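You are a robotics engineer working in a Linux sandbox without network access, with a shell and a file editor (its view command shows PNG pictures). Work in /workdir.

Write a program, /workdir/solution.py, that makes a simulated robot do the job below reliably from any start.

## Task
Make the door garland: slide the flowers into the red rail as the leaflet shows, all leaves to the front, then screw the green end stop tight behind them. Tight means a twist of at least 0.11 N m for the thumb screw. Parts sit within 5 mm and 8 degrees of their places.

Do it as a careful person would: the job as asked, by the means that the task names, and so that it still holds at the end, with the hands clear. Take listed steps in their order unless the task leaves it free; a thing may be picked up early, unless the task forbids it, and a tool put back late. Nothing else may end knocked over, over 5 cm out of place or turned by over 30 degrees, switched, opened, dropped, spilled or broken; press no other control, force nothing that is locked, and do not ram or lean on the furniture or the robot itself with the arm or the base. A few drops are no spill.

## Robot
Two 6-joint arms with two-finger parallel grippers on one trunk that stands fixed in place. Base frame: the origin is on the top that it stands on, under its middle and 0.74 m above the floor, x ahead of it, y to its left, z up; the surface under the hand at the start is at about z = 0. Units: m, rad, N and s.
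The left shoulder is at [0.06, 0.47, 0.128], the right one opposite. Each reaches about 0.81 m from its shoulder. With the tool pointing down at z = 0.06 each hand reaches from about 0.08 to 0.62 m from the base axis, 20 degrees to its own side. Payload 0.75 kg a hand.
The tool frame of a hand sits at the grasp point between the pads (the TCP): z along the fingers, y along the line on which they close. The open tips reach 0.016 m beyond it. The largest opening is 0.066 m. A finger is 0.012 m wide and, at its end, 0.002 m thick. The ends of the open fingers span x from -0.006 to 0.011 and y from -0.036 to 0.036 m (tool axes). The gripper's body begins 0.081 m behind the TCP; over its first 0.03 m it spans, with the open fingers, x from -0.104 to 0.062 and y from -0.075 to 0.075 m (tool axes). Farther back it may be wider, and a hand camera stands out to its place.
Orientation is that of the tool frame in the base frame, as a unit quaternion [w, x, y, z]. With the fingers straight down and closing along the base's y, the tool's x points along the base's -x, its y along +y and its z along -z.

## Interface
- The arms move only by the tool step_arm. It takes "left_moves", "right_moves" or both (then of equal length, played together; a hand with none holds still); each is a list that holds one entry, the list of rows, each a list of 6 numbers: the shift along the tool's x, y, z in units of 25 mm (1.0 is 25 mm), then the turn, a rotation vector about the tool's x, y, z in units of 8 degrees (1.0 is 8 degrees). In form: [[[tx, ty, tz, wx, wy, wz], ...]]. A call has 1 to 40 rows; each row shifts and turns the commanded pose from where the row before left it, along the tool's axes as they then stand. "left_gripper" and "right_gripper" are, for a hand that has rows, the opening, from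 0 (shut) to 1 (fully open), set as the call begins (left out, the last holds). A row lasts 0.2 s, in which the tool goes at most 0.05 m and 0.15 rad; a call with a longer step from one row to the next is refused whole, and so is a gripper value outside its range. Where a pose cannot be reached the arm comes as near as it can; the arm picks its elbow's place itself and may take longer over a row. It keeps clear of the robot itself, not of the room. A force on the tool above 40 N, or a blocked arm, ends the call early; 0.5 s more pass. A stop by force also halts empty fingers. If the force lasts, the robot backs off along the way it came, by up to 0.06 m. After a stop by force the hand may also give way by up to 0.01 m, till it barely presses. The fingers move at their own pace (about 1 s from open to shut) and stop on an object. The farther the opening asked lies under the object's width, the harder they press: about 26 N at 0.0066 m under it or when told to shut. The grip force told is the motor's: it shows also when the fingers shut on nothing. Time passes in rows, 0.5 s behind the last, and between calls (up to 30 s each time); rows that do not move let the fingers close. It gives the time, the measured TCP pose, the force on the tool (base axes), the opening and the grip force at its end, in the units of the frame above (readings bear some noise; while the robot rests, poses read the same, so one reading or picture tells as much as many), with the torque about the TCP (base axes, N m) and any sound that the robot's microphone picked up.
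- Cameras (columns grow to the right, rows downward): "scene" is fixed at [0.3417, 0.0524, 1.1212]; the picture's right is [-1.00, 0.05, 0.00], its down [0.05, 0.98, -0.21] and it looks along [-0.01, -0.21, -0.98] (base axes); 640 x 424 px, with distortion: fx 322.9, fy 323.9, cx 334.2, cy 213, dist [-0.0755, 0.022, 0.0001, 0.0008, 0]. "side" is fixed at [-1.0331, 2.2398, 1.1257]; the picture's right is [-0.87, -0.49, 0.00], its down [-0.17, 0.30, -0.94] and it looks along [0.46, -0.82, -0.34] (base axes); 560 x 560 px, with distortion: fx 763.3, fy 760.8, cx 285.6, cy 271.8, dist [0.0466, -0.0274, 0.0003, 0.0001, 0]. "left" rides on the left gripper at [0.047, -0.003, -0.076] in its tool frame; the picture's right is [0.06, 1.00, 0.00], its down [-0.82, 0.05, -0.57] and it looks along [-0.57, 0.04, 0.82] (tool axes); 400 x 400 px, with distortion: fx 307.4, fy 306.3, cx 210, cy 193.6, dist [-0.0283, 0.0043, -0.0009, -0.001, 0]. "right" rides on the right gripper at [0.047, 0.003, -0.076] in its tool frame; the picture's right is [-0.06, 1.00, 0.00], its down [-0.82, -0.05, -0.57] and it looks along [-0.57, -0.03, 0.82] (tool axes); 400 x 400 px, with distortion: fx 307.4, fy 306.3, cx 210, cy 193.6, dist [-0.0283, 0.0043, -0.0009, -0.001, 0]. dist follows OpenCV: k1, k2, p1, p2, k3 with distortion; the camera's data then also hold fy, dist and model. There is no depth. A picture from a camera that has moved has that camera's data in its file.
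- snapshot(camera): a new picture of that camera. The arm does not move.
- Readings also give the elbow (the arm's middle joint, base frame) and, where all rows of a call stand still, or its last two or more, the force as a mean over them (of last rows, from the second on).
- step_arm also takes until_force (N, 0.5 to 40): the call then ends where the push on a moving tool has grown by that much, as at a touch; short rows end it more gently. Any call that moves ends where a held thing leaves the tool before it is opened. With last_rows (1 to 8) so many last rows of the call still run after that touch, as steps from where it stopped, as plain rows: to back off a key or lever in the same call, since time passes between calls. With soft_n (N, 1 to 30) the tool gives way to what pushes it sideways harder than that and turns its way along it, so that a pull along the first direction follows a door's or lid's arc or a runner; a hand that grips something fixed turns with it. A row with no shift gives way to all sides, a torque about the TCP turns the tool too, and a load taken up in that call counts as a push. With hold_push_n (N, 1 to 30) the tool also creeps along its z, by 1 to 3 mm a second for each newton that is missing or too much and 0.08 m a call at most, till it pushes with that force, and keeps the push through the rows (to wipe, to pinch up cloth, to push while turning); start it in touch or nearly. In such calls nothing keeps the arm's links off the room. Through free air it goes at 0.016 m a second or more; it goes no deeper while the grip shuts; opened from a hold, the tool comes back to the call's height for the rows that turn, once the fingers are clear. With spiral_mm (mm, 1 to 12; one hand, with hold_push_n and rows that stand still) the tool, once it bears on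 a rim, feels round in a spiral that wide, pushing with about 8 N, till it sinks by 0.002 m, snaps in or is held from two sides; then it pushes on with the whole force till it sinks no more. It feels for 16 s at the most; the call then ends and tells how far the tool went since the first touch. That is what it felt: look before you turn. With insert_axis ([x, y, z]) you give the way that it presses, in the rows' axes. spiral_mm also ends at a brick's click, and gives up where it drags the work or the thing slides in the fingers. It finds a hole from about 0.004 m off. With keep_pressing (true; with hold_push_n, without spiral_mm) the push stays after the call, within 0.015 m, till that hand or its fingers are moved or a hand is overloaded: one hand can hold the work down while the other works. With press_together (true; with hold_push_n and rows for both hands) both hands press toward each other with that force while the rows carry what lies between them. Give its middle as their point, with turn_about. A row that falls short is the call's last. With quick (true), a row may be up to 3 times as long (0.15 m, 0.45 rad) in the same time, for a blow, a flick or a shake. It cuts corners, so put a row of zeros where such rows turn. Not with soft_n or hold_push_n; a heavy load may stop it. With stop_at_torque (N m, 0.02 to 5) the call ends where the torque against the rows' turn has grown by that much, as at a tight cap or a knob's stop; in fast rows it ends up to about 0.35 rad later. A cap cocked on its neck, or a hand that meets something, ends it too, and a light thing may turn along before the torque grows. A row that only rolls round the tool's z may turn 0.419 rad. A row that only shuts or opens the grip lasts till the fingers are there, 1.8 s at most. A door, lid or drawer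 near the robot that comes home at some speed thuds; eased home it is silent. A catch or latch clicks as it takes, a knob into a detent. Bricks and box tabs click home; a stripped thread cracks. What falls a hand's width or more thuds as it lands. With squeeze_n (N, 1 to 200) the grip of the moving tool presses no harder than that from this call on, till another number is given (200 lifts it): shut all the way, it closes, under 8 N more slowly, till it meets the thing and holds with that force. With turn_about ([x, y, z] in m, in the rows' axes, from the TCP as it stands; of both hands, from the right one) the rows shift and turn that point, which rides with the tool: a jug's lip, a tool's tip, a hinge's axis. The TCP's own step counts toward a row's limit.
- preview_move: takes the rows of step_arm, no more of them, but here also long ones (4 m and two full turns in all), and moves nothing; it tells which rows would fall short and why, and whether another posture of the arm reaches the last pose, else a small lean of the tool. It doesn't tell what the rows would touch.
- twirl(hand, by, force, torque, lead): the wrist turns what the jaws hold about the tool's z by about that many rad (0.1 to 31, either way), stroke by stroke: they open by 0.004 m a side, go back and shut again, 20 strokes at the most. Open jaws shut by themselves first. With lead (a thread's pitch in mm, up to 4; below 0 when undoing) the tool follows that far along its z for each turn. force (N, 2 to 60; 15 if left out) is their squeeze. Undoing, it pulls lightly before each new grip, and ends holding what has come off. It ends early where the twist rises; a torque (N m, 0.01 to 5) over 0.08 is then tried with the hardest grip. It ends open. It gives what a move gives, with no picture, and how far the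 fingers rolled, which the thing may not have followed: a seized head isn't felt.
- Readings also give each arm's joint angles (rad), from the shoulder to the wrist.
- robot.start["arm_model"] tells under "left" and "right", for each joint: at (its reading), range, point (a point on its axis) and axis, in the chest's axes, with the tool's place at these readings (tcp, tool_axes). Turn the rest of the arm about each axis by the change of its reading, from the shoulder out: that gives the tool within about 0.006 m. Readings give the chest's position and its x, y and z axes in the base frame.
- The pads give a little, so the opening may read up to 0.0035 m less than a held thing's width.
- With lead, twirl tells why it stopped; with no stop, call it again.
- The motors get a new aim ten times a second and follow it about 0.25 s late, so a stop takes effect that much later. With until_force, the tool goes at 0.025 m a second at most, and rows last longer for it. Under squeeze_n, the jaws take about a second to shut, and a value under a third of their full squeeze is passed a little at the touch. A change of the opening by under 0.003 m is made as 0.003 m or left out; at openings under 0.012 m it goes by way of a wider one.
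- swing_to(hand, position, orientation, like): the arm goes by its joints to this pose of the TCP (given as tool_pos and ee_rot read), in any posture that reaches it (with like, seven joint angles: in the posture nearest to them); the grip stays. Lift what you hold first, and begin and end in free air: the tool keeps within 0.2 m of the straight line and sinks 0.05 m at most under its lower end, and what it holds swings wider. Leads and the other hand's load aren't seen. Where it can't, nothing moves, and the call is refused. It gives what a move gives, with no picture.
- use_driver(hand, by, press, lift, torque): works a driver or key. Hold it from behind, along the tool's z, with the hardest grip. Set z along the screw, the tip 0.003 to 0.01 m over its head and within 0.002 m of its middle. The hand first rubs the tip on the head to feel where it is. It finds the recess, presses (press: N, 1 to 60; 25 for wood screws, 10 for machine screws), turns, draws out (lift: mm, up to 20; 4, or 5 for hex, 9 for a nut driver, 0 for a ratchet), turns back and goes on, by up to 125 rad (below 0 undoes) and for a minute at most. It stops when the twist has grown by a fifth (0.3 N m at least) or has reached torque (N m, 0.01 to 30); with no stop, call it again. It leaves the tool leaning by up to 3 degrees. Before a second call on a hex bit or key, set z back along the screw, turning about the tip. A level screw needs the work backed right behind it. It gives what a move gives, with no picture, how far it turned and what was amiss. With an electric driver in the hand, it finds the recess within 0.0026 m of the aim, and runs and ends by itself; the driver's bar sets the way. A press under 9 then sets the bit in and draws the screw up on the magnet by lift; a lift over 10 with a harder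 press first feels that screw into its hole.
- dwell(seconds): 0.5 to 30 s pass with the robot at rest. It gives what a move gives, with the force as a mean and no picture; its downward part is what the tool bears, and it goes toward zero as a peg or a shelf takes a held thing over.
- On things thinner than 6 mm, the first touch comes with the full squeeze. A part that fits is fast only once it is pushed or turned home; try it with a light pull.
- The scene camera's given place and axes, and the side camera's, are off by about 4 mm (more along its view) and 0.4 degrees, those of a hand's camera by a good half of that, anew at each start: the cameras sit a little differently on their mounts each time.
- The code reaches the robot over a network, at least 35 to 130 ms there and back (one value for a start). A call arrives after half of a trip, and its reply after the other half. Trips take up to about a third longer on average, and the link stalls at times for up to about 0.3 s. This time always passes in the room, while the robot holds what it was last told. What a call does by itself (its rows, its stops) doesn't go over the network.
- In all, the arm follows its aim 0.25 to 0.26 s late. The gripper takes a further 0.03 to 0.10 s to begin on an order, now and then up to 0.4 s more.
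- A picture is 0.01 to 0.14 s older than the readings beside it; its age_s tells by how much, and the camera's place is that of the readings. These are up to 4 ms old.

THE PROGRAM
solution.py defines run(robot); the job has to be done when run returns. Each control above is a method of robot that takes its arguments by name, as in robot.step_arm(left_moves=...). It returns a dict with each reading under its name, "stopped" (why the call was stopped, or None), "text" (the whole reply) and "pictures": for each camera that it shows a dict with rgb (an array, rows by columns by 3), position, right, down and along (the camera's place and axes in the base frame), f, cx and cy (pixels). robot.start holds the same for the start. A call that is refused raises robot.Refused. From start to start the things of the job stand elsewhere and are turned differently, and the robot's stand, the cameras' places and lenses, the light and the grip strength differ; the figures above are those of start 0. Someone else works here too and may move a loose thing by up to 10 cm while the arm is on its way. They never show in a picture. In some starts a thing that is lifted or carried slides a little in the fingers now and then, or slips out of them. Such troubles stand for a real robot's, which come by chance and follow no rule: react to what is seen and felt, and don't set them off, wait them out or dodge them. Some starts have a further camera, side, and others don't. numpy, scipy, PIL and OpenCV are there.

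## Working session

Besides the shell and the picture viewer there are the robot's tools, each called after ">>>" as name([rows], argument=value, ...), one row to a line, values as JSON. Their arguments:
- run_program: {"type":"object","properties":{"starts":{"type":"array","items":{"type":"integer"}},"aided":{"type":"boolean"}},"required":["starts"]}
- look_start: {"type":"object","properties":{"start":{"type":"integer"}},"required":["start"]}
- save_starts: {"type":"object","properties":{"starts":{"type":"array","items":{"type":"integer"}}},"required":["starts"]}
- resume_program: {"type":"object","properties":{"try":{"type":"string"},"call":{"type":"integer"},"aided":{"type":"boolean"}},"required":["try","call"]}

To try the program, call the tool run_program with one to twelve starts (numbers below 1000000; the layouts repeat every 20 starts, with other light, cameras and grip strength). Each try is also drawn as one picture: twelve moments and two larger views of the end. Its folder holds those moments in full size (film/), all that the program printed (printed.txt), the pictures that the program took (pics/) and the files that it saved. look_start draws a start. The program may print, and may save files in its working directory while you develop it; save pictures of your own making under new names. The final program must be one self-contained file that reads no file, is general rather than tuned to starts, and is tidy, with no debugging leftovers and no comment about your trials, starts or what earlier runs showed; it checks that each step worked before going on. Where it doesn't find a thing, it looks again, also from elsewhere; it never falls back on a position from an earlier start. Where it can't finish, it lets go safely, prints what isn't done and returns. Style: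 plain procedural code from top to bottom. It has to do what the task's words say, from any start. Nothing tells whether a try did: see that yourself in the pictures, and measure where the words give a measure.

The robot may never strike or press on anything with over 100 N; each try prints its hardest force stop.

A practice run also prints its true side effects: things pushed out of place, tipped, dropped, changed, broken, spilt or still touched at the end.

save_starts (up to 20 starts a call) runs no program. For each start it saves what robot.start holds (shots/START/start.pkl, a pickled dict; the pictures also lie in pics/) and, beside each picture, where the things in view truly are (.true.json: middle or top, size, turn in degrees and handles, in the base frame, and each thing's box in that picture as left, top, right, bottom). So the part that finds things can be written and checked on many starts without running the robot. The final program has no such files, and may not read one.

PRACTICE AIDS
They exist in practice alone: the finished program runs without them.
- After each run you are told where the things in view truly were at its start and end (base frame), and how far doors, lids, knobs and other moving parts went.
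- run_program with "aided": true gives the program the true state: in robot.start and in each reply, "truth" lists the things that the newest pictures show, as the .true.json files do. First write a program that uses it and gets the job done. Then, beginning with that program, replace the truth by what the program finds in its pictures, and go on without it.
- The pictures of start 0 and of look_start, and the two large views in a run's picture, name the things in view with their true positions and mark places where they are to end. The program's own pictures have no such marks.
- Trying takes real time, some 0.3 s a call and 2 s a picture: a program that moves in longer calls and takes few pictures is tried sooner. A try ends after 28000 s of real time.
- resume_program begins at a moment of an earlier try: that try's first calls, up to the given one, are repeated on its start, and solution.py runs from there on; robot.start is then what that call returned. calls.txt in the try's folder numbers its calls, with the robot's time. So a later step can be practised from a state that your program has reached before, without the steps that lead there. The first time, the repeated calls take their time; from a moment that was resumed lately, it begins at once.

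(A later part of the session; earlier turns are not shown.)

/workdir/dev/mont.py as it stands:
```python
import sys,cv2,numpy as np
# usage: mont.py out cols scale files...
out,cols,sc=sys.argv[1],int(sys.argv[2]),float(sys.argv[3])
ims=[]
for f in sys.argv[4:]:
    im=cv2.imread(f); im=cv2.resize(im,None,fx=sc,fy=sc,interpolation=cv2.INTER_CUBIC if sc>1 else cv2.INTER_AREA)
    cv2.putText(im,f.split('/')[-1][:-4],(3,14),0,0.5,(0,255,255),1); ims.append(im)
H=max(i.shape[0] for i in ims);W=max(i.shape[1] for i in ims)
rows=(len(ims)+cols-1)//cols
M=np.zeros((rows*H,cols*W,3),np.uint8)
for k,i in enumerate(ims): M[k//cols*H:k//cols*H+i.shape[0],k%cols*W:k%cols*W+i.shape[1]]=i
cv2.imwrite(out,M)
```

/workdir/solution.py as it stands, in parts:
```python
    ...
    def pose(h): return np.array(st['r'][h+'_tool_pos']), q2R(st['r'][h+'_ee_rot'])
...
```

```bash
cd /workdir; cat runs/003_start*/printed.txt; python3 - <<'E'
import pickle,numpy as np
from scipy.spatial.transform import Rotation as Rot
def q2R(q): return Rot.from_quat([q[1],q[2],q[3],q[0]]).as_matrix()
L=pickle.load(open('runs/003_start13/log.pkl','rb'))
for e in L:
    if 'snap' in e:
        print('   snap',[(t['centre'],t['tilt'],t['yaw']) for t in e['truth'] if t['name']=='garland rail']);continue
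    h=e['h'];r=e['r']
    print(e['tag'],np.round((np.array(r[h+'_tool_pos'])-e['p'])*1000,1),np.round(np.degrees(Rot.from_matrix(q2R(r[h+'_ee_rot'])@e['R'].T).as_rotvec()),1),np.round(r[h+'_joint angles'],3)[[0,1,3,4,5,6]],r[h+'_contact_force'])
E
python3 dev/mont.py v/m.png 4 1.2 $(ls runs/003_start13/pics/*right.png | grep -v 000_)
```

```text
 [0.7 1.3 0.2] [-0.6 -0.1 -0.1] [ 0.335 -0.517  1.983  0.01   1.672  0.335] [9.5, -5.1, 6.3]
 [-0.6 -2.9  2.1] [-0.4  0.1 -0.5] [ 0.864  0.237  1.721 -0.003  1.19  -0.696] [-6.3, -8.7, 0.0]
ax0 0 [-0.7 -2.3  2.1] [-0.4  0.1 -0.5] [ 0.866  0.237  1.721 -0.003  1.189 -0.696] [-5.1, -6.9, 1.9]
ax0 2 [-2.9 -2.3  0.3] [-0.5  0.2 -0.3] [ 0.866  0.243  1.721 -0.003  1.189 -0.7  ] [-9.9, -9.8, -0.9]
ax0 4 [-2.4 -1.9  0.4] [-0.4  0.1 -0.2] [ 0.86   0.246  1.714 -0.003  1.189 -0.705] [-9.9, -10.4, -1.7]
ax0 6 [-1.5 -1.2  0.9] [-0.3  0.  -0.2] [ 0.857  0.251  1.707 -0.003  1.189 -0.71 ] [-10.6, -11.0, -3.4]
ax0 8 [-1.8 -1.4  0.8] [-0.3  0.  -0.2] [ 0.853  0.255  1.702 -0.003  1.19  -0.714] [-10.0, -10.6, -2.4]
ax0 10 [-2.2 -1.5  0.7] [-0.3  0.  -0.2] [ 0.85   0.257  1.698 -0.003  1.19  -0.717] [-11.1, -11.5, -3.3]
ax0 8 [-0.2 -1.5  0.7] [-0.3  0.  -0.2] [ 0.85   0.258  1.698 -0.003  1.19  -0.717] [-6.5, -6.4, -0.6]
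ax0 6 [ 1.4 -1.3  0.6] [-0.3  0.  -0.1] [ 0.852  0.258  1.698 -0.003  1.19  -0.717] [-1.8, -2.7, 0.7]
ax0 4 [ 2.1 -0.3  0.5] [-0.3  0.  -0.1] [ 0.855  0.258  1.698 -0.003  1.19  -0.712] [1.9, 0.8, 2.5]
ax0 2 [ 2.3 -0.8 -1.1] [-0.6  0.2 -0.2] [ 0.857  0.258  1.703 -0.003  1.19  -0.71 ] [6.9, 6.2, 3.7]
ax0 0 [ 2.2 -0.1 -2. ] [-0.6  0.3 -0.2] [ 0.862  0.258  1.707 -0.003  1.19  -0.705] [6.7, 7.6, 3.7]
ax0 -2 [ 2.1  0.2 -3.6] [-0.7  0.4 -0.1] [ 0.867  0.258  1.712 -0.003  1.187 -0.7  ] [6.9, 8.0, 3.1]
ax0 -4 [ 1.9 -1.1 -5.7] [-1.1  0.6 -0.2] [ 0.869  0.258  1.721 -0.003  1.185 -0.698] [9.3, 9.8, 1.4]
ax0 -6 [ 2.4 -0.4 -6.3] [-1.1  0.7 -0.2] [ 0.873  0.258  1.723 -0.003  1.185 -0.695] [10.0, 11.7, -0.4]
ax0 -8 [ 1.4 -0.8 -8.8] [-1.4  0.9 -0.2] [ 0.878  0.258  1.731 -0.003  1.182 -0.691] [12.4, 12.1, -0.1]
ax0 -10 [ 1.2 -1.4 -9.2] [-1.5  1.  -0.2] [ 0.881  0.255  1.738 -0.003  1.18  -0.688] [10.9, 11.9, -0.9]
ax0 -8 [-0.8 -1.4 -9.2] [-1.5  1.  -0.2] [ 0.881  0.255  1.738 -0.003  1.18  -0.688] [4.4, 5.2, -4.2]
ax0 -6 [-1.8 -2.6 -8.9] [-1.5  1.  -0.2] [ 0.878  0.253  1.738 -0.003  1.18  -0.689] [1.1, 2.0, -5.5]
ax0 -4 [-3.3 -2.9 -9.1] [-1.5  1.  -0.2] [ 0.876  0.253  1.738 -0.003  1.18  -0.691] [-3.5, -3.5, -6.3]
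ax0 -2 [-2.4 -2.3 -7.1] [-1.2  0.7 -0.2] [ 0.873  0.253  1.731 -0.003  1.18  -0.695] [-6.3, -7.0, -4.9]
ax0 0 [-2.1 -2.3 -5.8] [-1.   0.6 -0.2] [ 0.867  0.253  1.728 -0.003  1.18  -0.698] [-6.0, -7.1, -5.5]
ax1 0 [-1.9 -2.3 -5.7] [-1.   0.6 -0.2] [ 0.867  0.253  1.728 -0.003  1.18  -0.7  ] [-6.7, -7.3, -5.7]
ax1 2 [-0.2 -2.6 -3.4] [-0.6  0.3 -0.2] [ 0.867  0.253  1.717 -0.003  1.183 -0.7  ] [-7.7, -9.5, -4.7]
ax1 4 [ 0.4 -2.8 -1.4] [-0.5  0.2 -0.2] [ 0.867  0.253  1.71  -0.003  1.187 -0.7  ] [-8.9, -11.1, -4.0]
ax1 6 [-0.1 -3.1 -0.1] [-0.4  0.1 -0.2] [ 0.873  0.253  1.705 -0.003  1.189 -0.696] [-9.0, -12.3, -3.4]
ax1 8 [ 0.3 -2.5  0.3] [-0.3  0.  -0.2] [ 0.874  0.258  1.696 -0.003  1.192 -0.693] [-10.0, -12.5, -3.1]
ax1 10 [-0.2 -2.8  0.2] [-0.3  0.  -0.2] [ 0.88   0.262  1.691 -0.003  1.192 -0.689] [-9.6, -12.9, -2.8]
ax1 8 [-0.4 -1.   0.2] [-0.4  0.1 -0.2] [ 0.88   0.262  1.691 -0.003  1.194 -0.689] [-7.3, -8.3, -3.2]
ax1 6 [-0.2  0.9  0.2] [-0.4  0.1 -0.2] [ 0.878  0.262  1.691 -0.003  1.194 -0.689] [-3.2, -2.5, -0.1]
ax1 4 [-0.1  1.8 -0.2] [-0.5  0.2 -0.2] [ 0.876  0.262  1.695 -0.003  1.194 -0.691] [5.0, 7.3, 4.1]
ax1 2 [ 0.1  2.1 -1.7] [-0.6  0.3 -0.2] [ 0.873  0.262  1.7   -0.003  1.192 -0.693] [5.9, 8.4, 3.9]
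ax1 0 [ 0.1  1.1 -4.4] [-0.9  0.6 -0.2] [ 0.869  0.262  1.709 -0.003  1.189 -0.698] [6.6, 9.8, 3.0]
ax1 -2 [ 0.1  0.8 -6.3] [-1.1  0.7 -0.2] [ 0.866  0.262  1.716 -0.003  1.187 -0.702] [9.4, 11.8, 0.8]
ax1 -4 [-0.4  0.2 -8.1] [-1.4  0.9 -0.2] [ 0.862  0.262  1.723 -0.003  1.185 -0.705] [10.5, 13.6, 0.3]
ax1 -6 [ -0.7  -0.3 -10.1] [-1.5  1.  -0.2] [ 0.859  0.26   1.733 -0.003  1.18  -0.709] [9.8, 12.4, -0.6]
ax1 -8 [ -0.6  -0.2 -10. ] [-1.5  1.  -0.2] [ 0.855  0.255  1.74  -0.003  1.178 -0.712] [10.4, 13.8, -0.1]
ax1 -10 [-0.9 -0.2 -9.3] [-1.4  1.1 -0.2] [ 0.852  0.25   1.745 -0.003  1.176 -0.716] [11.0, 13.0, -1.2]
ax1 -8 [-0.8 -2.2 -9.3] [-1.4  1.1 -0.2] [ 0.852  0.25   1.745 -0.003  1.176 -0.716] [7.8, 8.3, -2.8]
ax1 -6 [-1.3 -3.5 -9.3] [-1.4  1.1 -0.2] [ 0.853  0.25   1.745 -0.003  1.178 -0.714] [0.5, -0.2, -4.7]
ax1 -4 [-1.6 -3.7 -8.3] [-1.3  1.  -0.2] [ 0.859  0.25   1.742 -0.003  1.178 -0.71 ] [-4.7, -5.6, -5.3]
ax1 -2 [-0.3 -3.3 -5.8] [-1.   0.6 -0.2] [ 0.859  0.25   1.733 -0.003  1.178 -0.709] [-5.2, -7.1, -5.4]
ax1 0 [-0.5 -3.4 -4.3] [-0.8  0.3 -0.2] [ 0.862  0.25   1.728 -0.003  1.18  -0.705] [-6.7, -9.1, -4.5]
ax2 0 [-0.5 -3.4 -4.3] [-0.8  0.3 -0.2] [ 0.862  0.25   1.728 -0.003  1.18  -0.705] [-6.7, -9.3, -5.4]
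ax2 2 [-0.2 -2.8 -4.7] [-0.8  0.5 -0.2] [ 0.864  0.25   1.721 -0.003  1.187 -0.703] [-6.7, -8.4, -5.5]
ax2 4 [-0.6 -2.9 -6.1] [-1.   0.6 -0.2] [ 0.864  0.25   1.719 -0.003  1.192 -0.703] [-6.3, -8.2, -6.4]
ax2 6 [-1.  -3.2 -6.8] [-1.2  0.7 -0.2] [ 0.864  0.25   1.714 -0.003  1.203 -0.703] [-4.9, -5.3, -5.5]
ax2 8 [-1.2 -3.1 -8.4] [-1.1  0.8 -0.2] [ 0.864  0.25   1.712 -0.003  1.206 -0.703] [-4.8, -5.8, -6.3]
ax2 10 [-1.  -3.2 -9. ] [-1.4  0.9 -0.2] [ 0.864  0.25   1.707 -0.003  1.213 -0.703] [-5.0, -4.9, -7.6]
ax2 8 [-1.  -3.2 -7. ] [-1.4  0.9 -0.2] [ 0.864  0.25   1.707 -0.003  1.213 -0.703] [-2.0, -1.7, -3.6]
ax2 6 [-0.6 -2.7 -5. ] [-1.1  0.8 -0.2] [ 0.864  0.25   1.707 -0.003  1.21  -0.703] [1.5, 0.7, -0.9]
ax2 4 [ 0.3 -1.9 -2.8] [-1.   0.5 -0.1] [ 0.864  0.25   1.707 -0.003  1.203 -0.703] [3.9, 3.9, 1.1]
ax2 2 [ 1. -1. -1.] [-0.7  0.2 -0.1] [ 0.864  0.25   1.707 -0.003  1.197 -0.703] [4.7, 5.7, 3.1]
ax2 0 [ 1.4 -0.5 -0.5] [-0.6  0.1 -0.2] [ 0.864  0.25   1.714 -0.003  1.187 -0.703] [6.1, 6.0, 4.7]
ax2 -2 [ 1.7 -0.2  1. ] [-0.3  0.  -0.2] [ 0.864  0.25   1.716 -0.003  1.182 -0.703] [5.3, 5.3, 5.0]
ax2 -4 [ 1.8 -0.1  2.7] [-0.2 -0.1 -0.2] [ 0.864  0.25   1.716 -0.003  1.178 -0.703] [4.1, 3.7, 3.8]
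ax2 -6 [2.1 0.3 4.2] [-0.1 -0.2 -0.2] [ 0.864  0.25   1.717 -0.003  1.173 -0.703] [3.9, 3.6, 5.6]
ax2 -8 [1.9 0.3 4.8] [-0.  -0.2 -0.2] [ 0.864  0.25   1.723 -0.003  1.168 -0.703] [2.6, 2.7, 6.2]
ax2 -10 [2.2 0.6 5.1] [ 0.1 -0.2 -0.2] [ 0.864  0.253  1.724 -0.003  1.161 -0.703] [2.3, 2.1, 6.2]
ax2 -8 [2.1 0.5 3. ] [ 0.1 -0.2 -0.2] [ 0.864  0.253  1.724 -0.003  1.159 -0.703] [1.9, 0.4, 4.2]
ax2 -6 [ 1.5 -0.2  1.1] [-0.2 -0.1 -0.2] [ 0.864  0.253  1.726 -0.003  1.164 -0.703] [-1.3, -3.7, -0.4]
ax2 -4 [ 0.7 -1.1 -0.9] [-0.4  0.1 -0.2] [ 0.864  0.253  1.726 -0.003  1.171 -0.703] [-2.7, -2.9, -1.9]
ax2 -2 [-0.1 -2.1 -3. ] [-0.7  0.2 -0.2] [ 0.864  0.253  1.726 -0.003  1.176 -0.703] [-3.3, -4.3, -2.7]
ax2 0 [-0.6 -2.6 -4.5] [-0.9  0.6 -0.2] [ 0.864  0.253  1.723 -0.003  1.183 -0.703] [-6.6, -8.0, -4.4]
rot0 1 [ 0.4 -0.4 -5.4] [-0.8  0.5 -0.2] [ 0.86   0.253  1.726  0.009  1.168 -0.712] [6.9, 7.7, 0.5]
rot0 2 [ 0.3  0.4 -6.3] [-1.4  0.7 -0.1] [ 0.857  0.253  1.73   0.016  1.159 -0.719] [9.5, 11.6, 1.8]
rot0 1 [ 1.6 -1.  -6.4] [-0.8  0.3  0. ] [ 0.857  0.253  1.73   0.007  1.159 -0.716] [3.2, 1.5, -2.8]
rot0 0 [-0.4 -3.2 -6.2] [-0.8  0.5  0. ] [ 0.862  0.253  1.73  -0.003  1.176 -0.709] [-4.5, -6.7, -6.1]
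rot0 -1 [-0.3 -2.7 -2.7] [-0.3  0.3 -0. ] [ 0.867  0.253  1.717 -0.012  1.194 -0.7  ] [-7.2, -10.0, -4.1]
rot0 -2 [-0.5 -2.6  0. ] [-0.3  0.   0. ] [ 0.874  0.255  1.703 -0.026  1.213 -0.688] [-9.0, -11.5, -2.6]
rot0 -1 [-0.3 -1.4  0. ] [-0.9  0.   0. ] [ 0.874  0.255  1.703 -0.023  1.21  -0.689] [-2.9, -3.5, 0.3]
rot0 0 [ 1.3  0.5 -1. ] [-0.7  0.1 -0.2] [ 0.867  0.255  1.707 -0.009  1.189 -0.7  ] [4.8, 7.8, 3.9]
rot1 1 [ 0.7 -0.2 -1.1] [-0.4 -0.1  0. ] [ 0.86   0.255  1.707  0.007  1.196 -0.712] [-2.4, -3.1, -1.4]
rot1 2 [-0.9 -1.6  0.4] [-0.5  0.1 -0.2] [ 0.853  0.255  1.703  0.023  1.213 -0.724] [-11.2, -11.0, -3.2]
rot1 1 [ 0.3 -1.7  0.5] [-0.6  0.5  0. ] [ 0.855  0.255  1.703  0.014  1.208 -0.719] [1.4, -0.6, 2.1]
rot1 0 [ 1.5 -0.3 -1.2] [-0.6  0.4  0. ] [ 0.864  0.255  1.709 -0.003  1.192 -0.705] [4.8, 4.7, 2.0]
rot1 -1 [ 1.3 -1.  -4.9] [-0.8  0.8 -0.2] [ 0.867  0.255  1.721 -0.014  1.175 -0.698] [9.2, 9.1, 2.1]
rot1 -2 [ 1.1 -0.9 -8.2] [-1.2  0.6 -0. ] [ 0.878  0.255  1.733 -0.035  1.155 -0.681] [10.5, 11.2, 0.2]
rot1 -1 [-0.6 -0.8 -8.3] [-0.9  0.4 -0. ] [ 0.874  0.255  1.733 -0.019  1.161 -0.691] [1.4, 1.7, -4.4]
rot1 0 [-1.9 -2.3 -6.6] [-1.   0.6  0. ] [ 0.867  0.255  1.728 -0.003  1.18  -0.703] [-5.9, -6.1, -6.0]
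rot2 1 [-1.8 -2.5 -6.6] [-1.1  0.6 -0.1] [ 0.867  0.255  1.728 -0.005  1.18  -0.717] [-1.3, -1.1, -3.1]
rot2 2 [-1.6 -2.6 -6.6] [-1.1  0.5 -0.4] [ 0.867  0.255  1.728 -0.005  1.18  -0.73 ] [-1.0, -1.3, -3.2]
rot2 1 [-1.4 -2.7 -6.6] [-1.1  0.5  0.1] [ 0.867  0.255  1.728 -0.007  1.18  -0.724] [-2.2, -3.2, -5.3]
rot2 0 [-1.5 -2.8 -6.3] [-1.1  0.5  0.4] [ 0.867  0.255  1.728 -0.007  1.18  -0.709] [-0.6, -2.1, -2.7]
rot2 -1 [-1.8 -2.6 -6.3] [-1.1  0.5  0.4] [ 0.867  0.255  1.728 -0.005  1.18  -0.691] [-1.6, -2.1, -3.6]
rot2 -2 [-1.5 -2.8 -6.3] [-1.2  0.4  0.1] [ 0.867  0.255  1.728 -0.007  1.18  -0.668] [-0.3, -2.9, -2.4]
rot2 -1 [-2.  -2.  -6.5] [-1.   0.7  0. ] [ 0.867  0.255  1.728 -0.003  1.18  -0.688] [-1.6, -1.4, -2.7]
rot2 0 [-1.6 -2.3 -6.5] [-1.1  0.6 -0.2] [ 0.867  0.255  1.728 -0.005  1.18  -0.7  ] [-1.5, -1.2, -3.5]
view [1.4 1.  3.5] [-0.  -0.3 -0.2] [ 0.867  0.298  1.773 -0.005  1.066 -0.7  ] [-0.5, -0.4, 3.7]
   snap [([0.324, 0.012, 0.019], 0, -90.0)]
view [ 0.3 -1.6  0.6] [-0.  0.  0.] [ 0.979  0.524  1.484 -0.239  1.506 -0.532] [-9.9, -15.2, -0.1]
   snap [([0.324, 0.012, 0.019], 0, -90.0)]
view [-1.8  0.2 -7.7] [-1.1  1.   0.5] [ 0.689  0.176  2.073  0.527  0.703 -1.26 ] [12.0, 9.5, -2.8]
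   snap [([0.324, 0.012, 0.019], 0, -90.0)]
view [-1.6 -1.2  0.6] [-0.1 -0.4  0.2] [0.73  0.492 1.534 0.283 1.45  0.644] [-13.9, -10.3, -0.6]
   snap [([0.324, 0.012, 0.019], 0, -90.0)]
view [ 0.6 -0.5 -6.3] [-1.   0.6 -0.1] [ 1.044  0.22   2.004 -0.543  0.787  1.403] [5.5, 12.8, -1.1]
   snap [([0.325, 0.012, 0.019], 0, -90.0)]
view [-1.2 -1.7  0.9] [-0.1 -0.1 -0.3] [ 0.867  0.293  1.792 -0.005  1.056  0.089] [-10.4, -11.5, -1.7]
   snap [([0.324, 0.012, 0.023], 14, -90.0)]
view [-1.  -1.1  0.6] [-0.1 -0.1 -0.2] [ 0.867  0.297  1.787 -0.005  1.059 -1.484] [1.0, 1.0, 1.9]
   snap [([0.324, 0.012, 0.023], 14, -90.0)]
view [-1.  -1.6  0.5] [-0.3  0.  -0.5] [ 0.866  0.297  1.787 -0.005  1.061 -2.267] [-2.9, -5.5, 1.4]
   snap [([0.324, 0.012, 0.023], 14, -90.0)]
view [ 0.3 -2.8 -2.5] [-0.4  0.   0.2] [ 0.929  0.295  1.422 -0.108  1.571 -0.637] [-8.7, -11.9, -6.7]
   snap [([0.324, 0.012, 0.023], 14, -90.0)]
view [  1.5   1.1 -10.5] [-1.5  0.7  0.1] [0.824 0.312 1.422 0.12  1.552 0.812] [13.3, 14.6, 3.0]
   snap [([0.324, 0.012, 0.023], 14, -90.0)]
view [-1.1  0.6 -1. ] [-0.2 -0.3 -0.2] [0.784 0.401 0.833 0.37  2.192 0.962] [-17.5, -15.4, -14.5]
   snap [([0.324, 0.012, 0.023], 14, -90.0)]
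view [ 1.4  3.2 -5.7] [-1.   1.2 -0.3] [ 0.789  0.044  1.309 -0.075  1.976 -0.454] [11.9, 13.3, 10.3]
   snap [([0.324, 0.012, 0.023], 14, -90.0)]
   snap [([0.324, 0.012, 0.023], 14, -90.0)]
```

View /workdir/v/m.png

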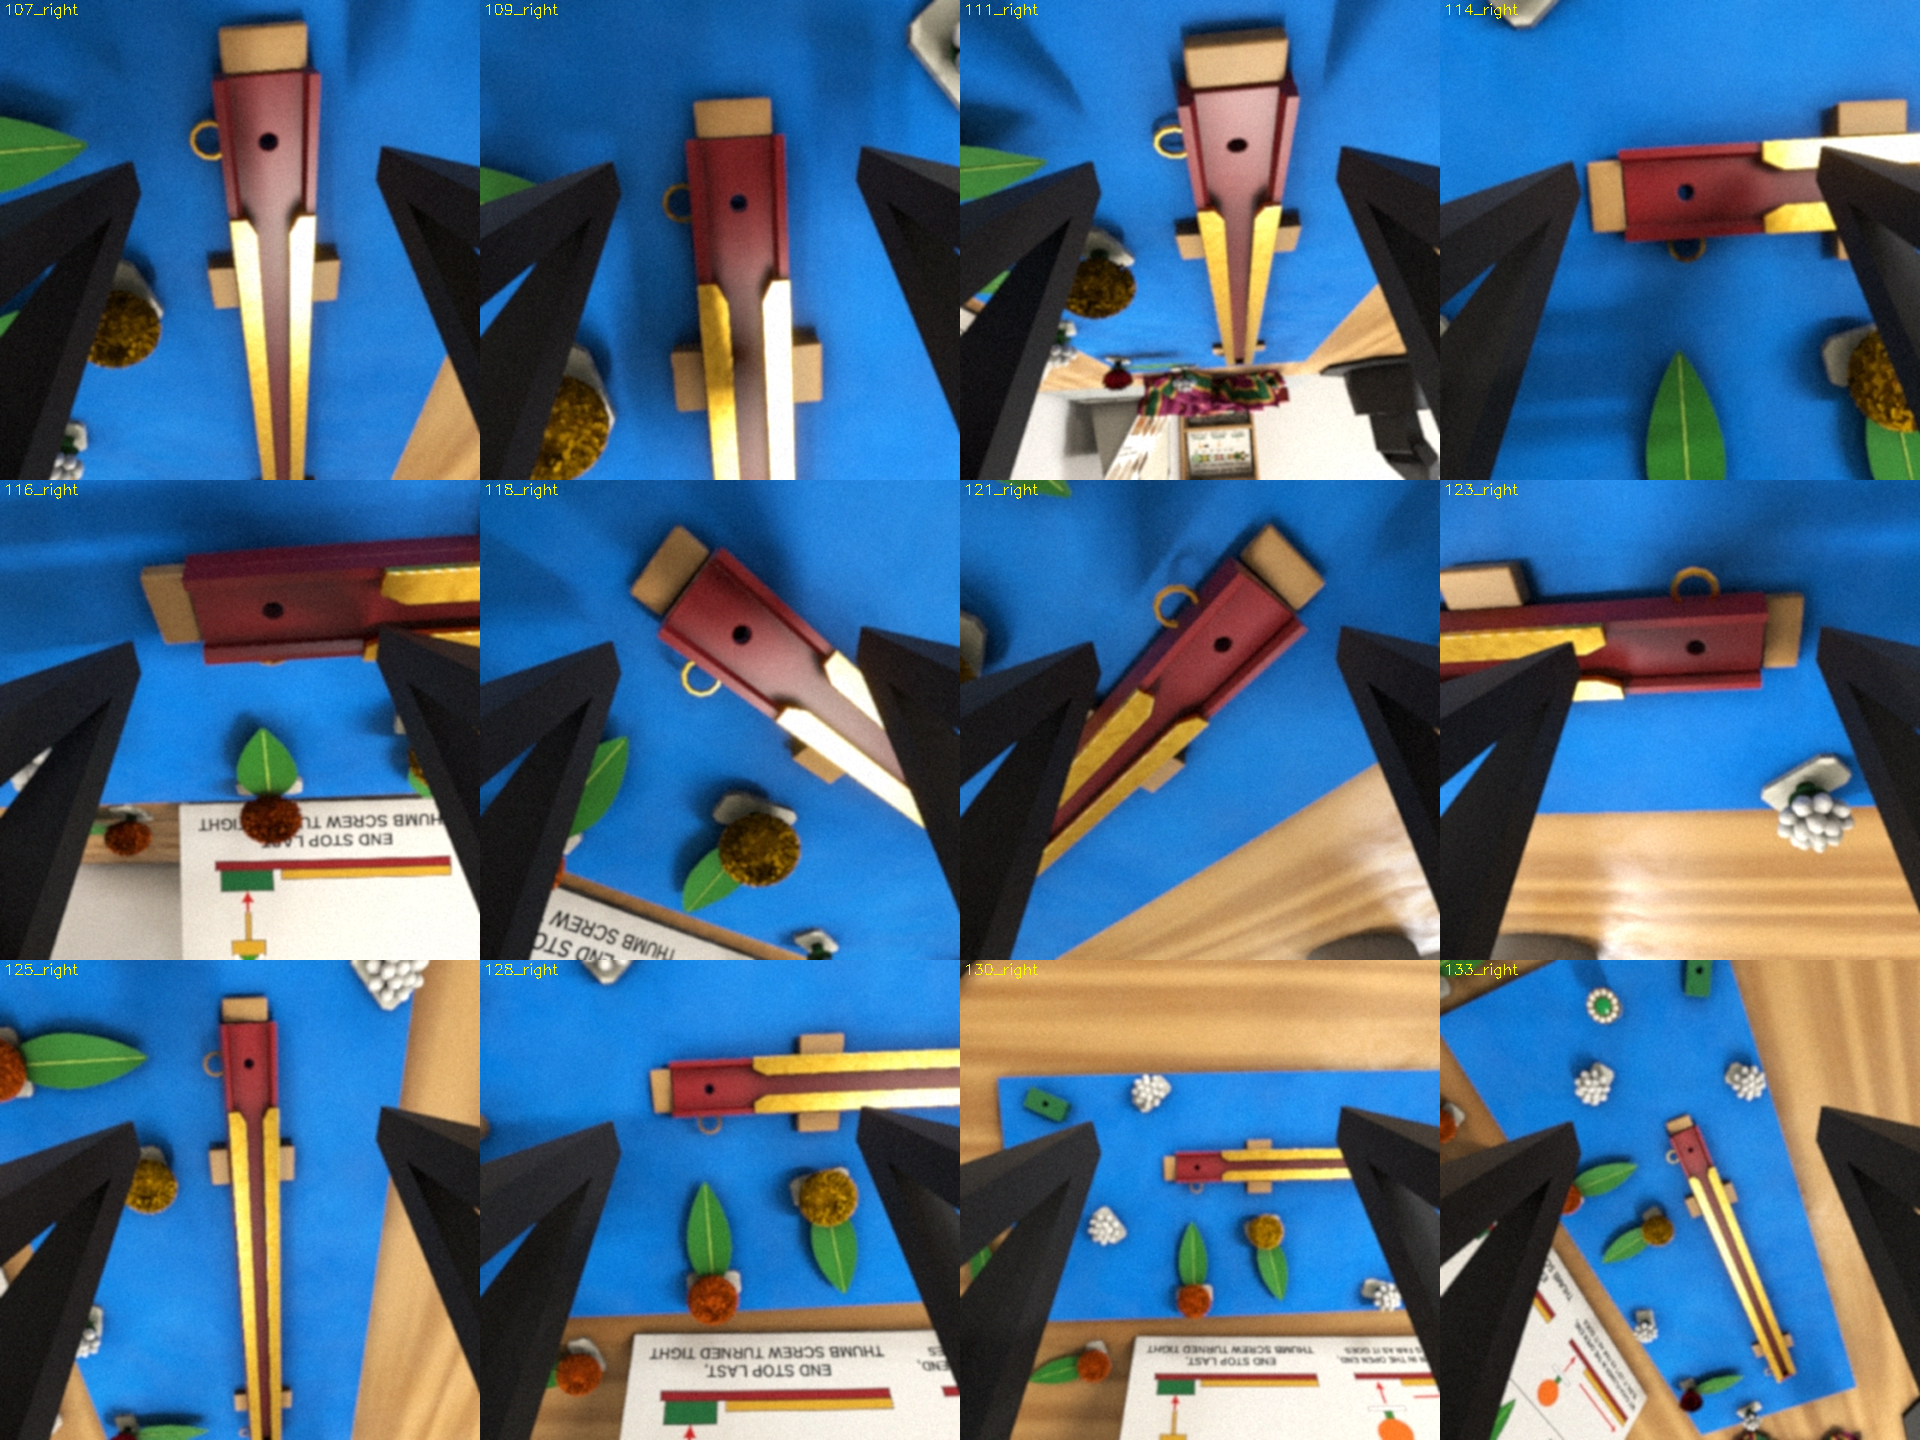

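```bash
cd /workdir
python3 - <<'E'
import pickle,numpy as np
from scipy.spatial.transform import Rotation as Rot
np.set_printoptions(precision=4,suppress=True,linewidth=160)
def q2R(q): return Rot.from_quat([q[1],q[2],q[3],q[0]]).as_matrix()
S=pickle.load(open('shots/13/start.pkl','rb'))
def fk(m,q):
    R=np.eye(3);t=np.zeros(3)
    for a,p,d in zip(m['axis'],m['point'],np.array(q)-m['at']):
        a=np.array(a);p=np.array(p)
        if not a.any(): continue
        Q=Rot.from_rotvec(a/np.linalg.norm(a)*d).as_matrix()
        t=t+R@(p-Q@p);R=R@Q
    return R@m['tcp']+t+[0,0,0.1278],R@np.array(m['tool_axes']).T
for h in ('left','right'):
    m=S['arm_model'][h]
    # model at zero
    R=np.eye(3);t=np.zeros(3)
    for a,p,d in zip(m['axis'],m['point'],-np.array(m['at'])):
        a=np.array(a);p=np.array(p)
        if not a.any(): continue
        print(h,R@a,R@p+t)
        Q=Rot.from_rotvec(a/np.linalg.norm(a)*d).as_matrix()
        t=t+R@(p-Q@p);R=R@Q
    print(fk(m,np.zeros(7)))
L=pickle.load(open('runs/003_start13/log.pkl','rb'))
for e in L[:12]+L[-30:]:
    if 'snap' in e: continue
    h=e['h'];r=e['r']
    p,R=fk(S['arm_model'][h],r[h+'_joint angles'])
    print((p-r[h+'_tool_pos'])*1000,np.degrees(Rot.from_matrix(R@q2R(r[h+'_ee_rot']).T).as_rotvec()))
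q=np.array([e['r']['right_joint angles'] for e in L[2:90]])
for j in (0,1,3,5,6): print(np.unique(q[:,j]))
for s in (0,3,17): 
    S=pickle.load(open(f'shots/{s}/start.pkl','rb')); print(S['arm_model']['right']['point'][:2],S['chest position'],S['pictures']['right']['f'],S['pictures']['right']['cx'],S['pictures']['right']['dist'])
    for h in ('left','right'):
        c=S['pictures'][h];R=q2R(S[h+'_ee_rot']);print(R.T@(c['position']-S[h+'_tool_pos']),R.T@c['right'],R.T@c['along'])
E
```

```text
left [ 0.  0. -1.] [ 0.06   0.47  -0.048]
left [0.0001 1.     0.    ] [0.06 0.47 0.  ]
left [0.0001 1.     0.    ] [0.1195 0.4699 0.3   ]
left [ 0.0001  0.     -1.    ] [0.1195 0.47   0.5   ]
left [0.0002 1.     0.    ] [0.1195 0.47   0.6   ]
left [ 0.0001  0.     -1.    ] [0.1195 0.47   0.7047]
(array([0.1194, 0.47  , 0.9275]), array([[ 1.    ,  0.001 , -0.0009],
       [-0.001 ,  1.    , -0.    ],
       [ 0.0009,  0.    ,  1.    ]]))
right [0. 0. 1.] [ 0.06  -0.47  -0.048]
right [-0.0001  1.      0.    ] [ 0.06 -0.47  0.  ]
right [-0.0001  1.     -0.    ] [ 0.1196 -0.47    0.3   ]
right [ 0.0001 -0.      1.    ] [ 0.1197 -0.47    0.5   ]
right [-0.0001  1.      0.    ] [ 0.1196 -0.47    0.6   ]
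right [ 0.0002 -0.      1.    ] [ 0.1196 -0.47    0.7048]
(array([ 0.1196, -0.47  ,  0.9276]), array([[ 1.    , -0.001 , -0.0006],
       [ 0.001 ,  1.    , -0.    ],
       [ 0.0006,  0.0001,  1.    ]]))
[-0.0214  0.2375 -0.544 ] [-0.0405  0.0574  0.1012]
[-0.0391  0.4991  0.2944] [ 0.0621  0.0404 -0.1191]
[-0.4256  0.5775  0.2933] [ 0.1058  0.0034 -0.0043]
[-0.3681  0.4104 -0.3369] [-0.0749  0.1462  0.0628]
[0.3369 0.0101 0.2735] [ 0.0193  0.0805 -0.1567]
[-0.3261  0.0286 -0.3317] [ 0.0258  0.0889 -0.0421]
[ 0.0063  0.069  -0.4853] [ 0.0262  0.0902 -0.0423]
[ 0.1066  0.2402 -0.0984] [ 0.1126  0.0156 -0.0422]
[ 0.0819  0.2121 -0.5098] [ 0.0695  0.0534 -0.0423]
[-0.1361  0.5553 -0.4098] [ 0.0692  0.0533 -0.0088]
[ 0.2352  0.3674 -0.3098] [ 0.069   0.0518 -0.1234]
[ 0.3894  0.2236 -0.0916] [ 0.0952 -0.0048 -0.042 ]
[-0.1083 -0.0019 -0.5251] [ 0.0008  0.0365 -0.0015]
[-0.0895  0.0353 -0.5271] [ 0.0653  0.1054 -0.0254]
[-0.1062 -0.0043 -0.5251] [ 0.0737  0.0908 -0.0018]
[-0.1712 -0.3263 -0.3285] [ 0.0505 -0.0576  0.0836]
[-0.2899 -0.2641 -0.3271] [-0.0135  0.0302  0.0051]
[ 0.0917  0.4948 -0.0445] [ 0.0788 -0.0304  0.0316]
[-0.2151 -0.0375 -0.8533] [-0.0306  0.0184 -0.0039]
[ 0.2584  0.1463 -0.2762] [ 0.0632  0.0285 -0.0565]
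[-0.0682  0.2374 -0.0552] [ 0.0905 -0.0215 -0.0765]
[-0.1906 -0.2896 -0.3176] [-0.0796 -0.0577  0.0557]
[-0.0029 -0.0511 -0.3949] [-0.0467 -0.0883 -0.0009]
[ 0.262   0.0621 -0.4113] [-0.0462 -0.037  -0.0305]
[ 0.2562 -0.0245 -0.3104] [ 0.0277 -0.0117  0.0548]
[-0.3769  0.0487 -0.185 ] [ 0.018   0.0433 -0.0382]
[-0.2603  0.6123  0.4979] [ 0.1357 -0.0556 -0.0006]
[-0.3881  0.1591 -0.5528] [-0.123   0.0359 -0.0244]
[-0.3136  0.1332 -0.3853] [-0.0191  0.1241  0.06  ]
[0.85  0.852 0.853 0.855 0.857 0.859 0.86  0.862 0.864 0.866 0.867 0.869 0.873 0.874 0.876 0.878 0.88  0.881]
[0.237 0.243 0.246 0.25  0.251 0.253 0.255 0.257 0.258 0.26  0.262 0.298]
[1.691 1.695 1.696 1.698 1.7   1.702 1.703 1.705 1.707 1.709 1.71  1.712 1.714 1.716 1.717 1.719 1.721 1.723 1.724 1.726 1.728 1.73  1.731 1.733 1.738 1.74
 1.742 1.745 1.773]
[1.066 1.155 1.159 1.161 1.164 1.168 1.171 1.173 1.175 1.176 1.178 1.18  1.182 1.183 1.185 1.187 1.189 1.19  1.192 1.194 1.196 1.197 1.203 1.206 1.208 1.21
 1.213]
[-0.73  -0.724 -0.719 -0.717 -0.716 -0.714 -0.712 -0.71  -0.709 -0.705 -0.703 -0.702 -0.7   -0.698 -0.696 -0.695 -0.693 -0.691 -0.689 -0.688 -0.681 -0.668]
[[0.06, -0.47, -0.048], [0.06, -0.47, 0.0]] [-0.0001, -0.0, 0.1278] 307.4 210.0 [-0.0283  0.0043 -0.0009 -0.001   0.    ]
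[ 0.0466 -0.004  -0.0744] [ 0.0621  0.9981 -0.0032] [-0.573   0.0382  0.8186]
[ 0.0477  0.0038 -0.0762] [-0.0593  0.9983 -0.0013] [-0.5733 -0.033   0.8187]
[[0.06, -0.47, -0.048], [0.06, -0.47, 0.0]] [-0.0001, 0.0001, 0.1278] 307.4 210.0 [-0.0283  0.0043 -0.0009 -0.001   0.    ]
[ 0.0465 -0.0039 -0.0738] [0.0595 0.9982 0.0008] [-0.5756  0.0336  0.817 ]
[ 0.0475  0.0039 -0.0765] [-0.0593  0.9982 -0.0019] [-0.5741 -0.0325  0.8181]
[[0.06, -0.47, -0.048], [0.06, -0.47, 0.0]] [0.0, 0.0, 0.1279] 307.4 210.0 [-0.0283  0.0043 -0.0009 -0.001   0.    ]
[ 0.0467 -0.0042 -0.0741] [ 0.0598  0.9982 -0.0001] [-0.5731  0.0344  0.8188]
[ 0.0475  0.0036 -0.0763] [-0.0603  0.9982  0.0003] [-0.5724 -0.0349  0.8192]
```

```bash
cd /workdir; cat > dev/kin.py <<'E'
import numpy as np
from scipy.spatial.transform import Rotation as Rot
np.set_printoptions(precision=4,suppress=True,linewidth=170)
def q2R(q): return Rot.from_quat([q[1],q[2],q[3],q[0]]).as_matrix()
def rz(a): c,s=np.cos(a),np.sin(a); return np.array([[c,-s,0],[s,c,0],[0,0,1.]])
def ry(a): c,s=np.cos(a),np.sin(a); return np.array([[c,0,s],[0,1.,0],[-s,0,c]])
SH={'left':np.array([0.06,0.47,0.128]),'right':np.array([0.06,-0.47,0.128])}
SG={'left':np.array([-1,1,1,-1,1,-1.]),'right':np.ones(6)}
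def fk(h,q):
    R=rz(q[0])@ry(q[1]); p=SH[h]+R@[0.05955,0,0.3]
    R=R@ry(q[2]); p=p+R@[0,0,0.3]
    R=R@rz(q[3])@ry(q[4])@rz(q[5]); return p+R@[0,0,0.2],R
def ik(h,p,R,like):
    w=p-0.2*R[:,2]-SH[h]
    q0=np.arctan2(w[1],w[0]); r=np.hypot(w[0],w[1]); L=np.hypot(0.05955,0.3); a=np.arctan2(0.05955,0.3)
    c=(w@w-L*L-0.09)/(2*L*0.3); e=np.arccos(np.clip(c,-1,1))
    q1=np.arctan2(r,w[2])-np.arctan2(0.3*np.sin(e),L+0.3*np.cos(e))-a; q2=e+a
    M=(rz(q0)@ry(q1+q2)).T@R
    q4=np.arccos(np.clip(M[2,2],-1,1)); q3=np.arctan2(M[1,2],M[0,2]); q5=np.arctan2(M[2,1],-M[2,0])
    q=np.array([q0,q1,q2,q3,q4,q5]); q[5]+=2*np.pi*np.round((like[5]-q[5])/2/np.pi)
    return q
def rq(h,r): return np.array(r[h+'_joint angles'])[[0,1,3,4,5,6]]*SG[h]
def jac(h,q):
    p,R=fk(h,q);J=np.zeros((6,6))
    for j in range(6):
        d=np.array(q);d[j]+=1e-6;p1,R1=fk(h,d);J[:3,j]=(p1-p)/1e-6;J[3:,j]=Rot.from_matrix(R1@R.T).as_rotvec()/1e-6
    return J
E
python3 - <<'E'
import sys;sys.path.insert(0,'dev')
from kin import *
import pickle
import matplotlib
E
python3 - <<'E'
import sys;sys.path.insert(0,'dev')
from kin import *
import pickle
for s in (2,13):
  L=[e for e in pickle.load(open(f'runs/003_start{s}/log.pkl','rb')) if 'snap' not in e]
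  prev=None;A=[];T=[];D=[];Q=[]
  for e in L[1:]:
    h=e['h'];r=e['r'];q0=rq(h,r)
    q=ik(h,np.array(r[h+'_tool_pos']),q2R(r[h+'_ee_rot']),q0); c=ik(h,e['p'],e['R'],q0)
    tau=jac(h,q).T@np.r_[r[h+'_contact_force'],r[h+'_wrist_torque']]
    A.append(c-q);T.append(tau);D.append(q-prev if prev is not None else q*0);Q.append(q-q0)
    if s==2 and (len(A)<24 or len(A)>88): print(e['tag'].ljust(8),np.round((c-q)*1000,1),np.round(D[-1]*1000,1),np.round(tau,2))
    prev=q
  A=np.array(A);T=np.array(T);D=np.array(D);print('ik-read',np.mean(Q,0)*1000,np.std(Q,0)*1000)
  for j in range(6):
    k=np.polyfit(A[:,j],T[:,j],1)
    print(j,k,np.std(T[:,j]-np.polyval(k,A[:,j])),'up',np.round(np.percentile(A[D[:,j]>0.002,j]*1000,[10,50,90]),1),'down',np.round(np.percentile(A[D[:,j]<-0.002,j]*1000,[10,50,90]),1))
E
```

```text
         [-1.   7.6  9.1 -1.4 -8.5 -3.3] [ 0.  0.  0.  0.  0. -0.] [-0.15 -1.6  -0.46  0.09  0.74  0.06]
ax0 0    [-1.   7.6  9.1 -1.4 -8.5 -3.3] [0. 0. 0. 0. 0. 0.] [-0.14 -1.44 -0.75  0.07  0.49  0.07]
ax0 2    [-1.2 10.   2.3 -1.6 -6.1 -3.4] [-3.5  1.5  1.   0.2 -0.5 -3.6] [0.34 0.1  2.46 0.24 1.71 0.07]
ax0 4    [-1.8 10.3 -1.9 -2.  -6.3 -3.9] [-3.1  3.6 -1.6  0.3  2.1 -3.2] [0.24 0.3  3.88 0.22 2.54 0.07]
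ax0 6    [-2.   7.3  0.3 -4.  -3.4 -3.4] [-3.4  7.  -8.1  2.  -1.  -4.2] [0.09 0.9  4.51 0.17 2.5  0.03]
ax0 8    [-2.3 10.5 -1.8 -1.7 -2.5 -4.5] [-3.4  0.9 -3.8 -2.3  1.1 -2.6] [0.2  0.88 4.53 0.21 2.44 0.08]
ax0 10   [-2.9  8.7 -1.8 -1.7 -0.8 -5.1] [-3.   5.8 -6.   0.   0.2 -3. ] [0.37 0.97 4.32 0.3  2.28 0.07]
ax0 8    [ 0.7  4.7  4.2 -1.7 -2.7 -1.4] [0. 0. 0. 0. 0. 0.] [ 0.15 -1.02 -0.34  0.17  0.22  0.  ]
ax0 6    [ 2.7  0.9  9.5 -1.7 -4.2  3.3] [ 1.7 -0.2  0.6 -0.  -0.4 -1.1] [-0.66 -1.45 -2.37 -0.28 -0.91 -0.03]
ax0 4    [ 4.6 -4.   9.5 -2.4 -9.4  5.5] [1.8 0.9 5.8 0.7 3.2 1.5] [-0.16 -1.35 -2.82 -0.04 -1.02 -0.04]
ax0 2    [ 2.6 -7.3  8.6 -2.8 -9.1  3.6] [ 5.7 -0.7  6.8  0.3 -2.1  5.5] [-0.21 -0.98 -3.37 -0.02 -1.55  0.02]
ax0 0    [  3.3 -13.1  14.6  -3.1 -13.3   4.4] [ 3.   1.9 -0.2  0.4  2.3  2.9] [-0.22 -1.15 -3.59 -0.   -1.75 -0.02]
ax0 -2   [  1.  -15.3  13.1  -1.2 -11.8   1.5] [ 6.  -1.7  7.2 -1.9 -3.4  6.7] [ 0.29 -0.67 -3.39  0.21 -1.71  0.01]
ax0 -4   [  3.4 -18.7   9.7  -3.8  -8.8   4.9] [ 1.3 -0.5  9.1  2.5 -4.8  0.3] [-0.37 -0.36 -4.03 -0.05 -2.29  0.01]
ax0 -6   [  4.2 -24.2  11.9  -4.2  -9.4   5.9] [ 3.   1.6  3.5  0.4 -1.1  2.8] [-0.62  0.01 -3.72 -0.17 -2.23  0.02]
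ax0 -8   [  3.3 -27.   13.7  -2.4 -10.6   4.2] [ 4.8 -1.1  3.8 -1.8 -0.6  5.5] [-0.12  0.48 -3.87  0.08 -2.63  0.05]
ax0 -10  [  1.5 -29.8  12.2  -2.7  -8.3   2.6] [ 5.6 -1.   7.   0.4 -4.   5.5] [-0.45  0.07 -4.31 -0.14 -2.67 -0.02]
ax0 -8   [ -1.5 -26.1   6.8  -2.7  -6.6  -0.4] [-0.9  0.1 -0.2 -0.   0.1 -0.9] [ 0.54  0.32 -3.37  0.36 -2.27  0.05]
ax0 -6   [  0.1 -21.7   0.8  -2.6  -5.   -1.7] [-5.4 -0.5  0.4 -0.1  0.1 -2.5] [ 0.23  1.22 -1.02  0.21 -0.99  0.03]
ax0 -4   [ -2.8 -19.6  -1.5  -0.4  -5.   -5.4] [-0.9  1.8 -3.3 -2.2  1.8 -0. ] [0.24 2.46 2.29 0.22 0.33 0.07]
ax0 -2   [ -1.2 -14.5  -5.2  -2.1  -2.2  -3.2] [-5.4 -1.1 -2.   1.6 -1.  -6. ] [0.03 2.1  2.36 0.17 0.58 0.09]
ax0 0    [ -2.  -11.2  -3.5  -3.6  -1.1  -3.5] [-2.9  0.5 -7.4  1.5  0.7 -3.5] [0.38 2.09 2.8  0.31 0.67 0.06]
ax1 0    [ -2.  -11.2  -3.5  -3.6  -1.1  -3.5] [0. 0. 0. 0. 0. 0.] [0.21 2.22 2.87 0.24 0.66 0.08]
view     [ 1.5 12.6  7.8 -3.3 -6.1 -2.6] [  -0.4   38.9   52.3    0.4 -113.3   -0.8] [ 0.39 -2.08 -1.53  0.06  0.18 -0.02]
view     [ 1.6 10.  -0.4  2.6  1.   2. ] [ 115.6  229.7 -297.3 -243.6  442.9  170.7] [-0.72  1.22  4.25  0.37  2.22 -0.05]
view     [ -2.6 -23.    6.8  -2.7  -5.2   1. ] [-292.3 -343.1  597.1  779.3 -807.1 -734.6] [-0.57  0.78 -3.73  0.38 -2.06 -0.02]
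view     [-0.   8.1  0.2  3.9  0.5  5.9] [  39.8  319.6 -553.8 -256.3  757.5 1906.4] [ 0.82  0.73  4.42 -0.45  2.5  -0.04]
view     [  4.5 -22.1   7.7  -7.4  -5.7   6. ] [ 314.5 -273.3  483.8 -822.2 -672.6  765.2] [ 1.11  0.57 -3.89 -0.31 -2.27  0.02]
view     [-1.1 11.7 -5.2 -4.   4.3  1.4] [ -175.     68.   -216.8   543.6   269.  -1326.2] [0.58 0.73 4.47 0.16 2.4  0.01]
view     [-0.4 10.  -2.5 -2.1 -1.8 -8.8] [   -0.7     1.7    -2.7    -1.9     6.  -1560.6] [-0.09  0.23  3.25  0.17  1.97  0.1 ]
view     [-1.2 10.4 -3.1  0.6 -1.6 -9.5] [   0.8   -0.4    0.6   -2.6   -0.1 -784.7] [-0.2   0.59  3.48  0.06  2.03  0.09]
view     [ 2.8  4.6 -3.3  1.1 -1.8  4.3] [  61.6    3.  -374.  -104.4  517.6 1629.4] [-0.16  1.16  4.23  0.15  2.22 -0.03]
view     [ -2.  -24.1   2.4   1.2  -2.6   7.1] [-106.4   13.5   16.9  231.1  -27.  1439.5] [-0.36 -0.15 -5.05  0.04 -3.4  -0.04]
view     [  0.7  14.  -13.5   3.6  10.9   4.3] [ -44.1   86.2 -595.1  246.4  639.1  151.5] [ 1.27  0.97  4.07 -0.3   2.87  0.01]
view     [  1.7 -19.4   4.3  -1.3  -4.3  -1.4] [    7.6  -355.    479.1  -450.5  -221.7 -1411.7] [ 0.38  0.27 -3.89  0.11 -2.43  0.02]
ik-read [-0.0849 -0.4867 -0.4199  0.3349  0.352   0.8265] [0.7341 0.9629 1.1613 0.9418 1.2964 1.1994]
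0 [-60.5544  -0.0009] 0.3506149687772152 up [1.2 3.3 5.4] down [-3.1 -1.8  0.1]
1 [-17.4708   0.2489] 1.257823649622997 up [-15.5   8.7  12.4] down [-27.8 -22.6 -13.5]
2 [-424.139     1.5404] 1.616107626534185 up [ 6.8  9.9 12.8] down [-5.5 -2.6  0.3]
3 [-4.9162  0.0184] 0.17069630616283832 up [-3.8 -0.4  4.3] down [-3.5 -0.4  2.2]
4 [190.5513   0.7147] 1.2884397630780942 up [-6.3 -0.5  4.3] down [-11.7  -8.4  -2.7]
5 [-5.792   0.0168] 0.03046782710011263 up [1.7 4.4 7.8] down [-7.3 -3.4  1. ]
ik-read [-0.1211 -0.3586 -0.1936 -0.3115  0.2557  0.5004] [0.6684 0.6738 1.1777 1.0082 1.194  1.1126]
0 [-79.611   -0.0209] 0.3807017347781788 up [1.3 2.5 4.1] down [-4.  -2.7 -1. ]
1 [12.0152  0.6682] 1.3883169250463425 up [2.9 4.7 7.1] down [-29.6 -28.2 -22.6]
2 [-406.0405    1.1954] 1.7823614281764801 up [ 6.5 10.8 13.5] down [-9.  -5.4 -3.3]
3 [ 6.7465 -0.0497] 0.14718464217682906 up [2.2 3.4 9.2] down [-2.7  3.9  5.6]
4 [204.8198   1.5096] 1.5646687180355452 up [-6.8 -3.8  5. ] down [-14.2 -11.1  -5.2]
5 [-5.1745 -0.0182] 0.028768029108528614 up [-2.7 -0.4  3.1] down [-8.7 -6.9 -3.8]Traceback (most recent call last):
  File "<stdin>", line 4, in <module>
ModuleNotFoundError: No module named 'matplotlib'
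```

```bash
cd /workdir; cat dev/kin.py > solution.py; cat >> solution.py <<'E'
import pickle
def down(yaw, pitch=0):
    return Rot.from_euler('z',yaw,degrees=True).as_matrix()@Rot.from_euler('y',pitch,degrees=True).as_matrix()@np.diag([-1.,1,-1])
def R2q(R):
    q=Rot.from_matrix(R).as_quat(); return [q[3],q[0],q[1],q[2]]
def run(robot):
    st={'r':robot.start}; log=[]; cmd={}
    def go(h,p,R,tag='',wait=2,**kw):
        p0,R0=cmd[h]; p=np.array(p,float)
        rv=Rot.from_matrix(R0.T@R).as_rotvec()
        n=int(max(np.linalg.norm(p-p0)/0.035,np.linalg.norm(rv)/0.14))+1
        rows=[];Rc=R0
        for i in range(n):
            rows.append(list(Rc.T@(p-p0)/n/0.025)+list(np.degrees(rv/n)/8))
            Rc=Rc@Rot.from_rotvec(rv/n).as_matrix()
        rows+=[[0]*6]*wait
        r=robot.step_arm(**{h+'_moves':[rows]},**kw); st['r']=r; cmd[h]=(p,R)
        log.append(dict(h=h,tag=tag,p=p,R=R,r=r))
        if r['stopped']: print(tag,r['stopped'])
        return r
    def snap(c):
        s=robot.snapshot(camera=c); log.append(dict(snap=c,pic=s['pictures'][c],r=st['r'],truth=s.get('truth')))
    for h,y in (('left',0.35),('right',-0.3)):
        cmd[h]=(np.array([0.25,y,0.25]),down(0))
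        r=robot.swing_to(hand=h,position=[0.25,y,0.25],orientation=[0,0,1,0]); print(r['text'])
    print(robot.preview_move(right_moves=[[[0,0,0,0,0,0],[-30,0,0,0,0,0]]])['text'])
    rng=np.random.default_rng(1)
    for h,sg in (('right',-1),('left',1)):
        pts=[(0.25,0.3,0.25),(0.3,0.2,0.2),(0.4,0.3,0.2),(0.4,0.15,0.2),(0.3,0.05,0.2),(0.22,0.1,0.2),(0.2,0.28,0.15),(0.3,0.3,0.12),(0.32,0.18,0.12),(0.3,0.0,0.12),(0.4,0.1,0.12),(0.42,0.32,0.12),(0.33,0.16,0.09),(0.33,0.16,0.09),(0.33,0.16,0.09),(0.3,0.2,0.3)]
        ang=[(30,10),(0,20),(70,0),(60,20),(0,0),(-20,0),(30,0),(90,0),(90,0),(-45,10),(-90,0),(130,0),(90,0),(0,10),(150,0),(30,30)]
        for (x,y,z),(yaw,pit) in zip(pts,ang):
            R=down(-sg*yaw,pit); P=np.array([x,sg*y,z]); like=rq(h,st['r'])
            q=ik(h,P,R,like)
            for d in (1,-1):
                go(h,*fk(h,q-d*np.array([.03,.05*(1 if d<0 else 1),-.03,.03,.03,.03])),tag='pre',wait=0)
                go(h,P,R,tag=f'at{d}')
                snap(h)
        go(h,[0.25,sg*0.38,0.28],down(0))
    snap('scene')
    pickle.dump(log,open('log.pkl','wb'))
E
```

```text
(no output)
```

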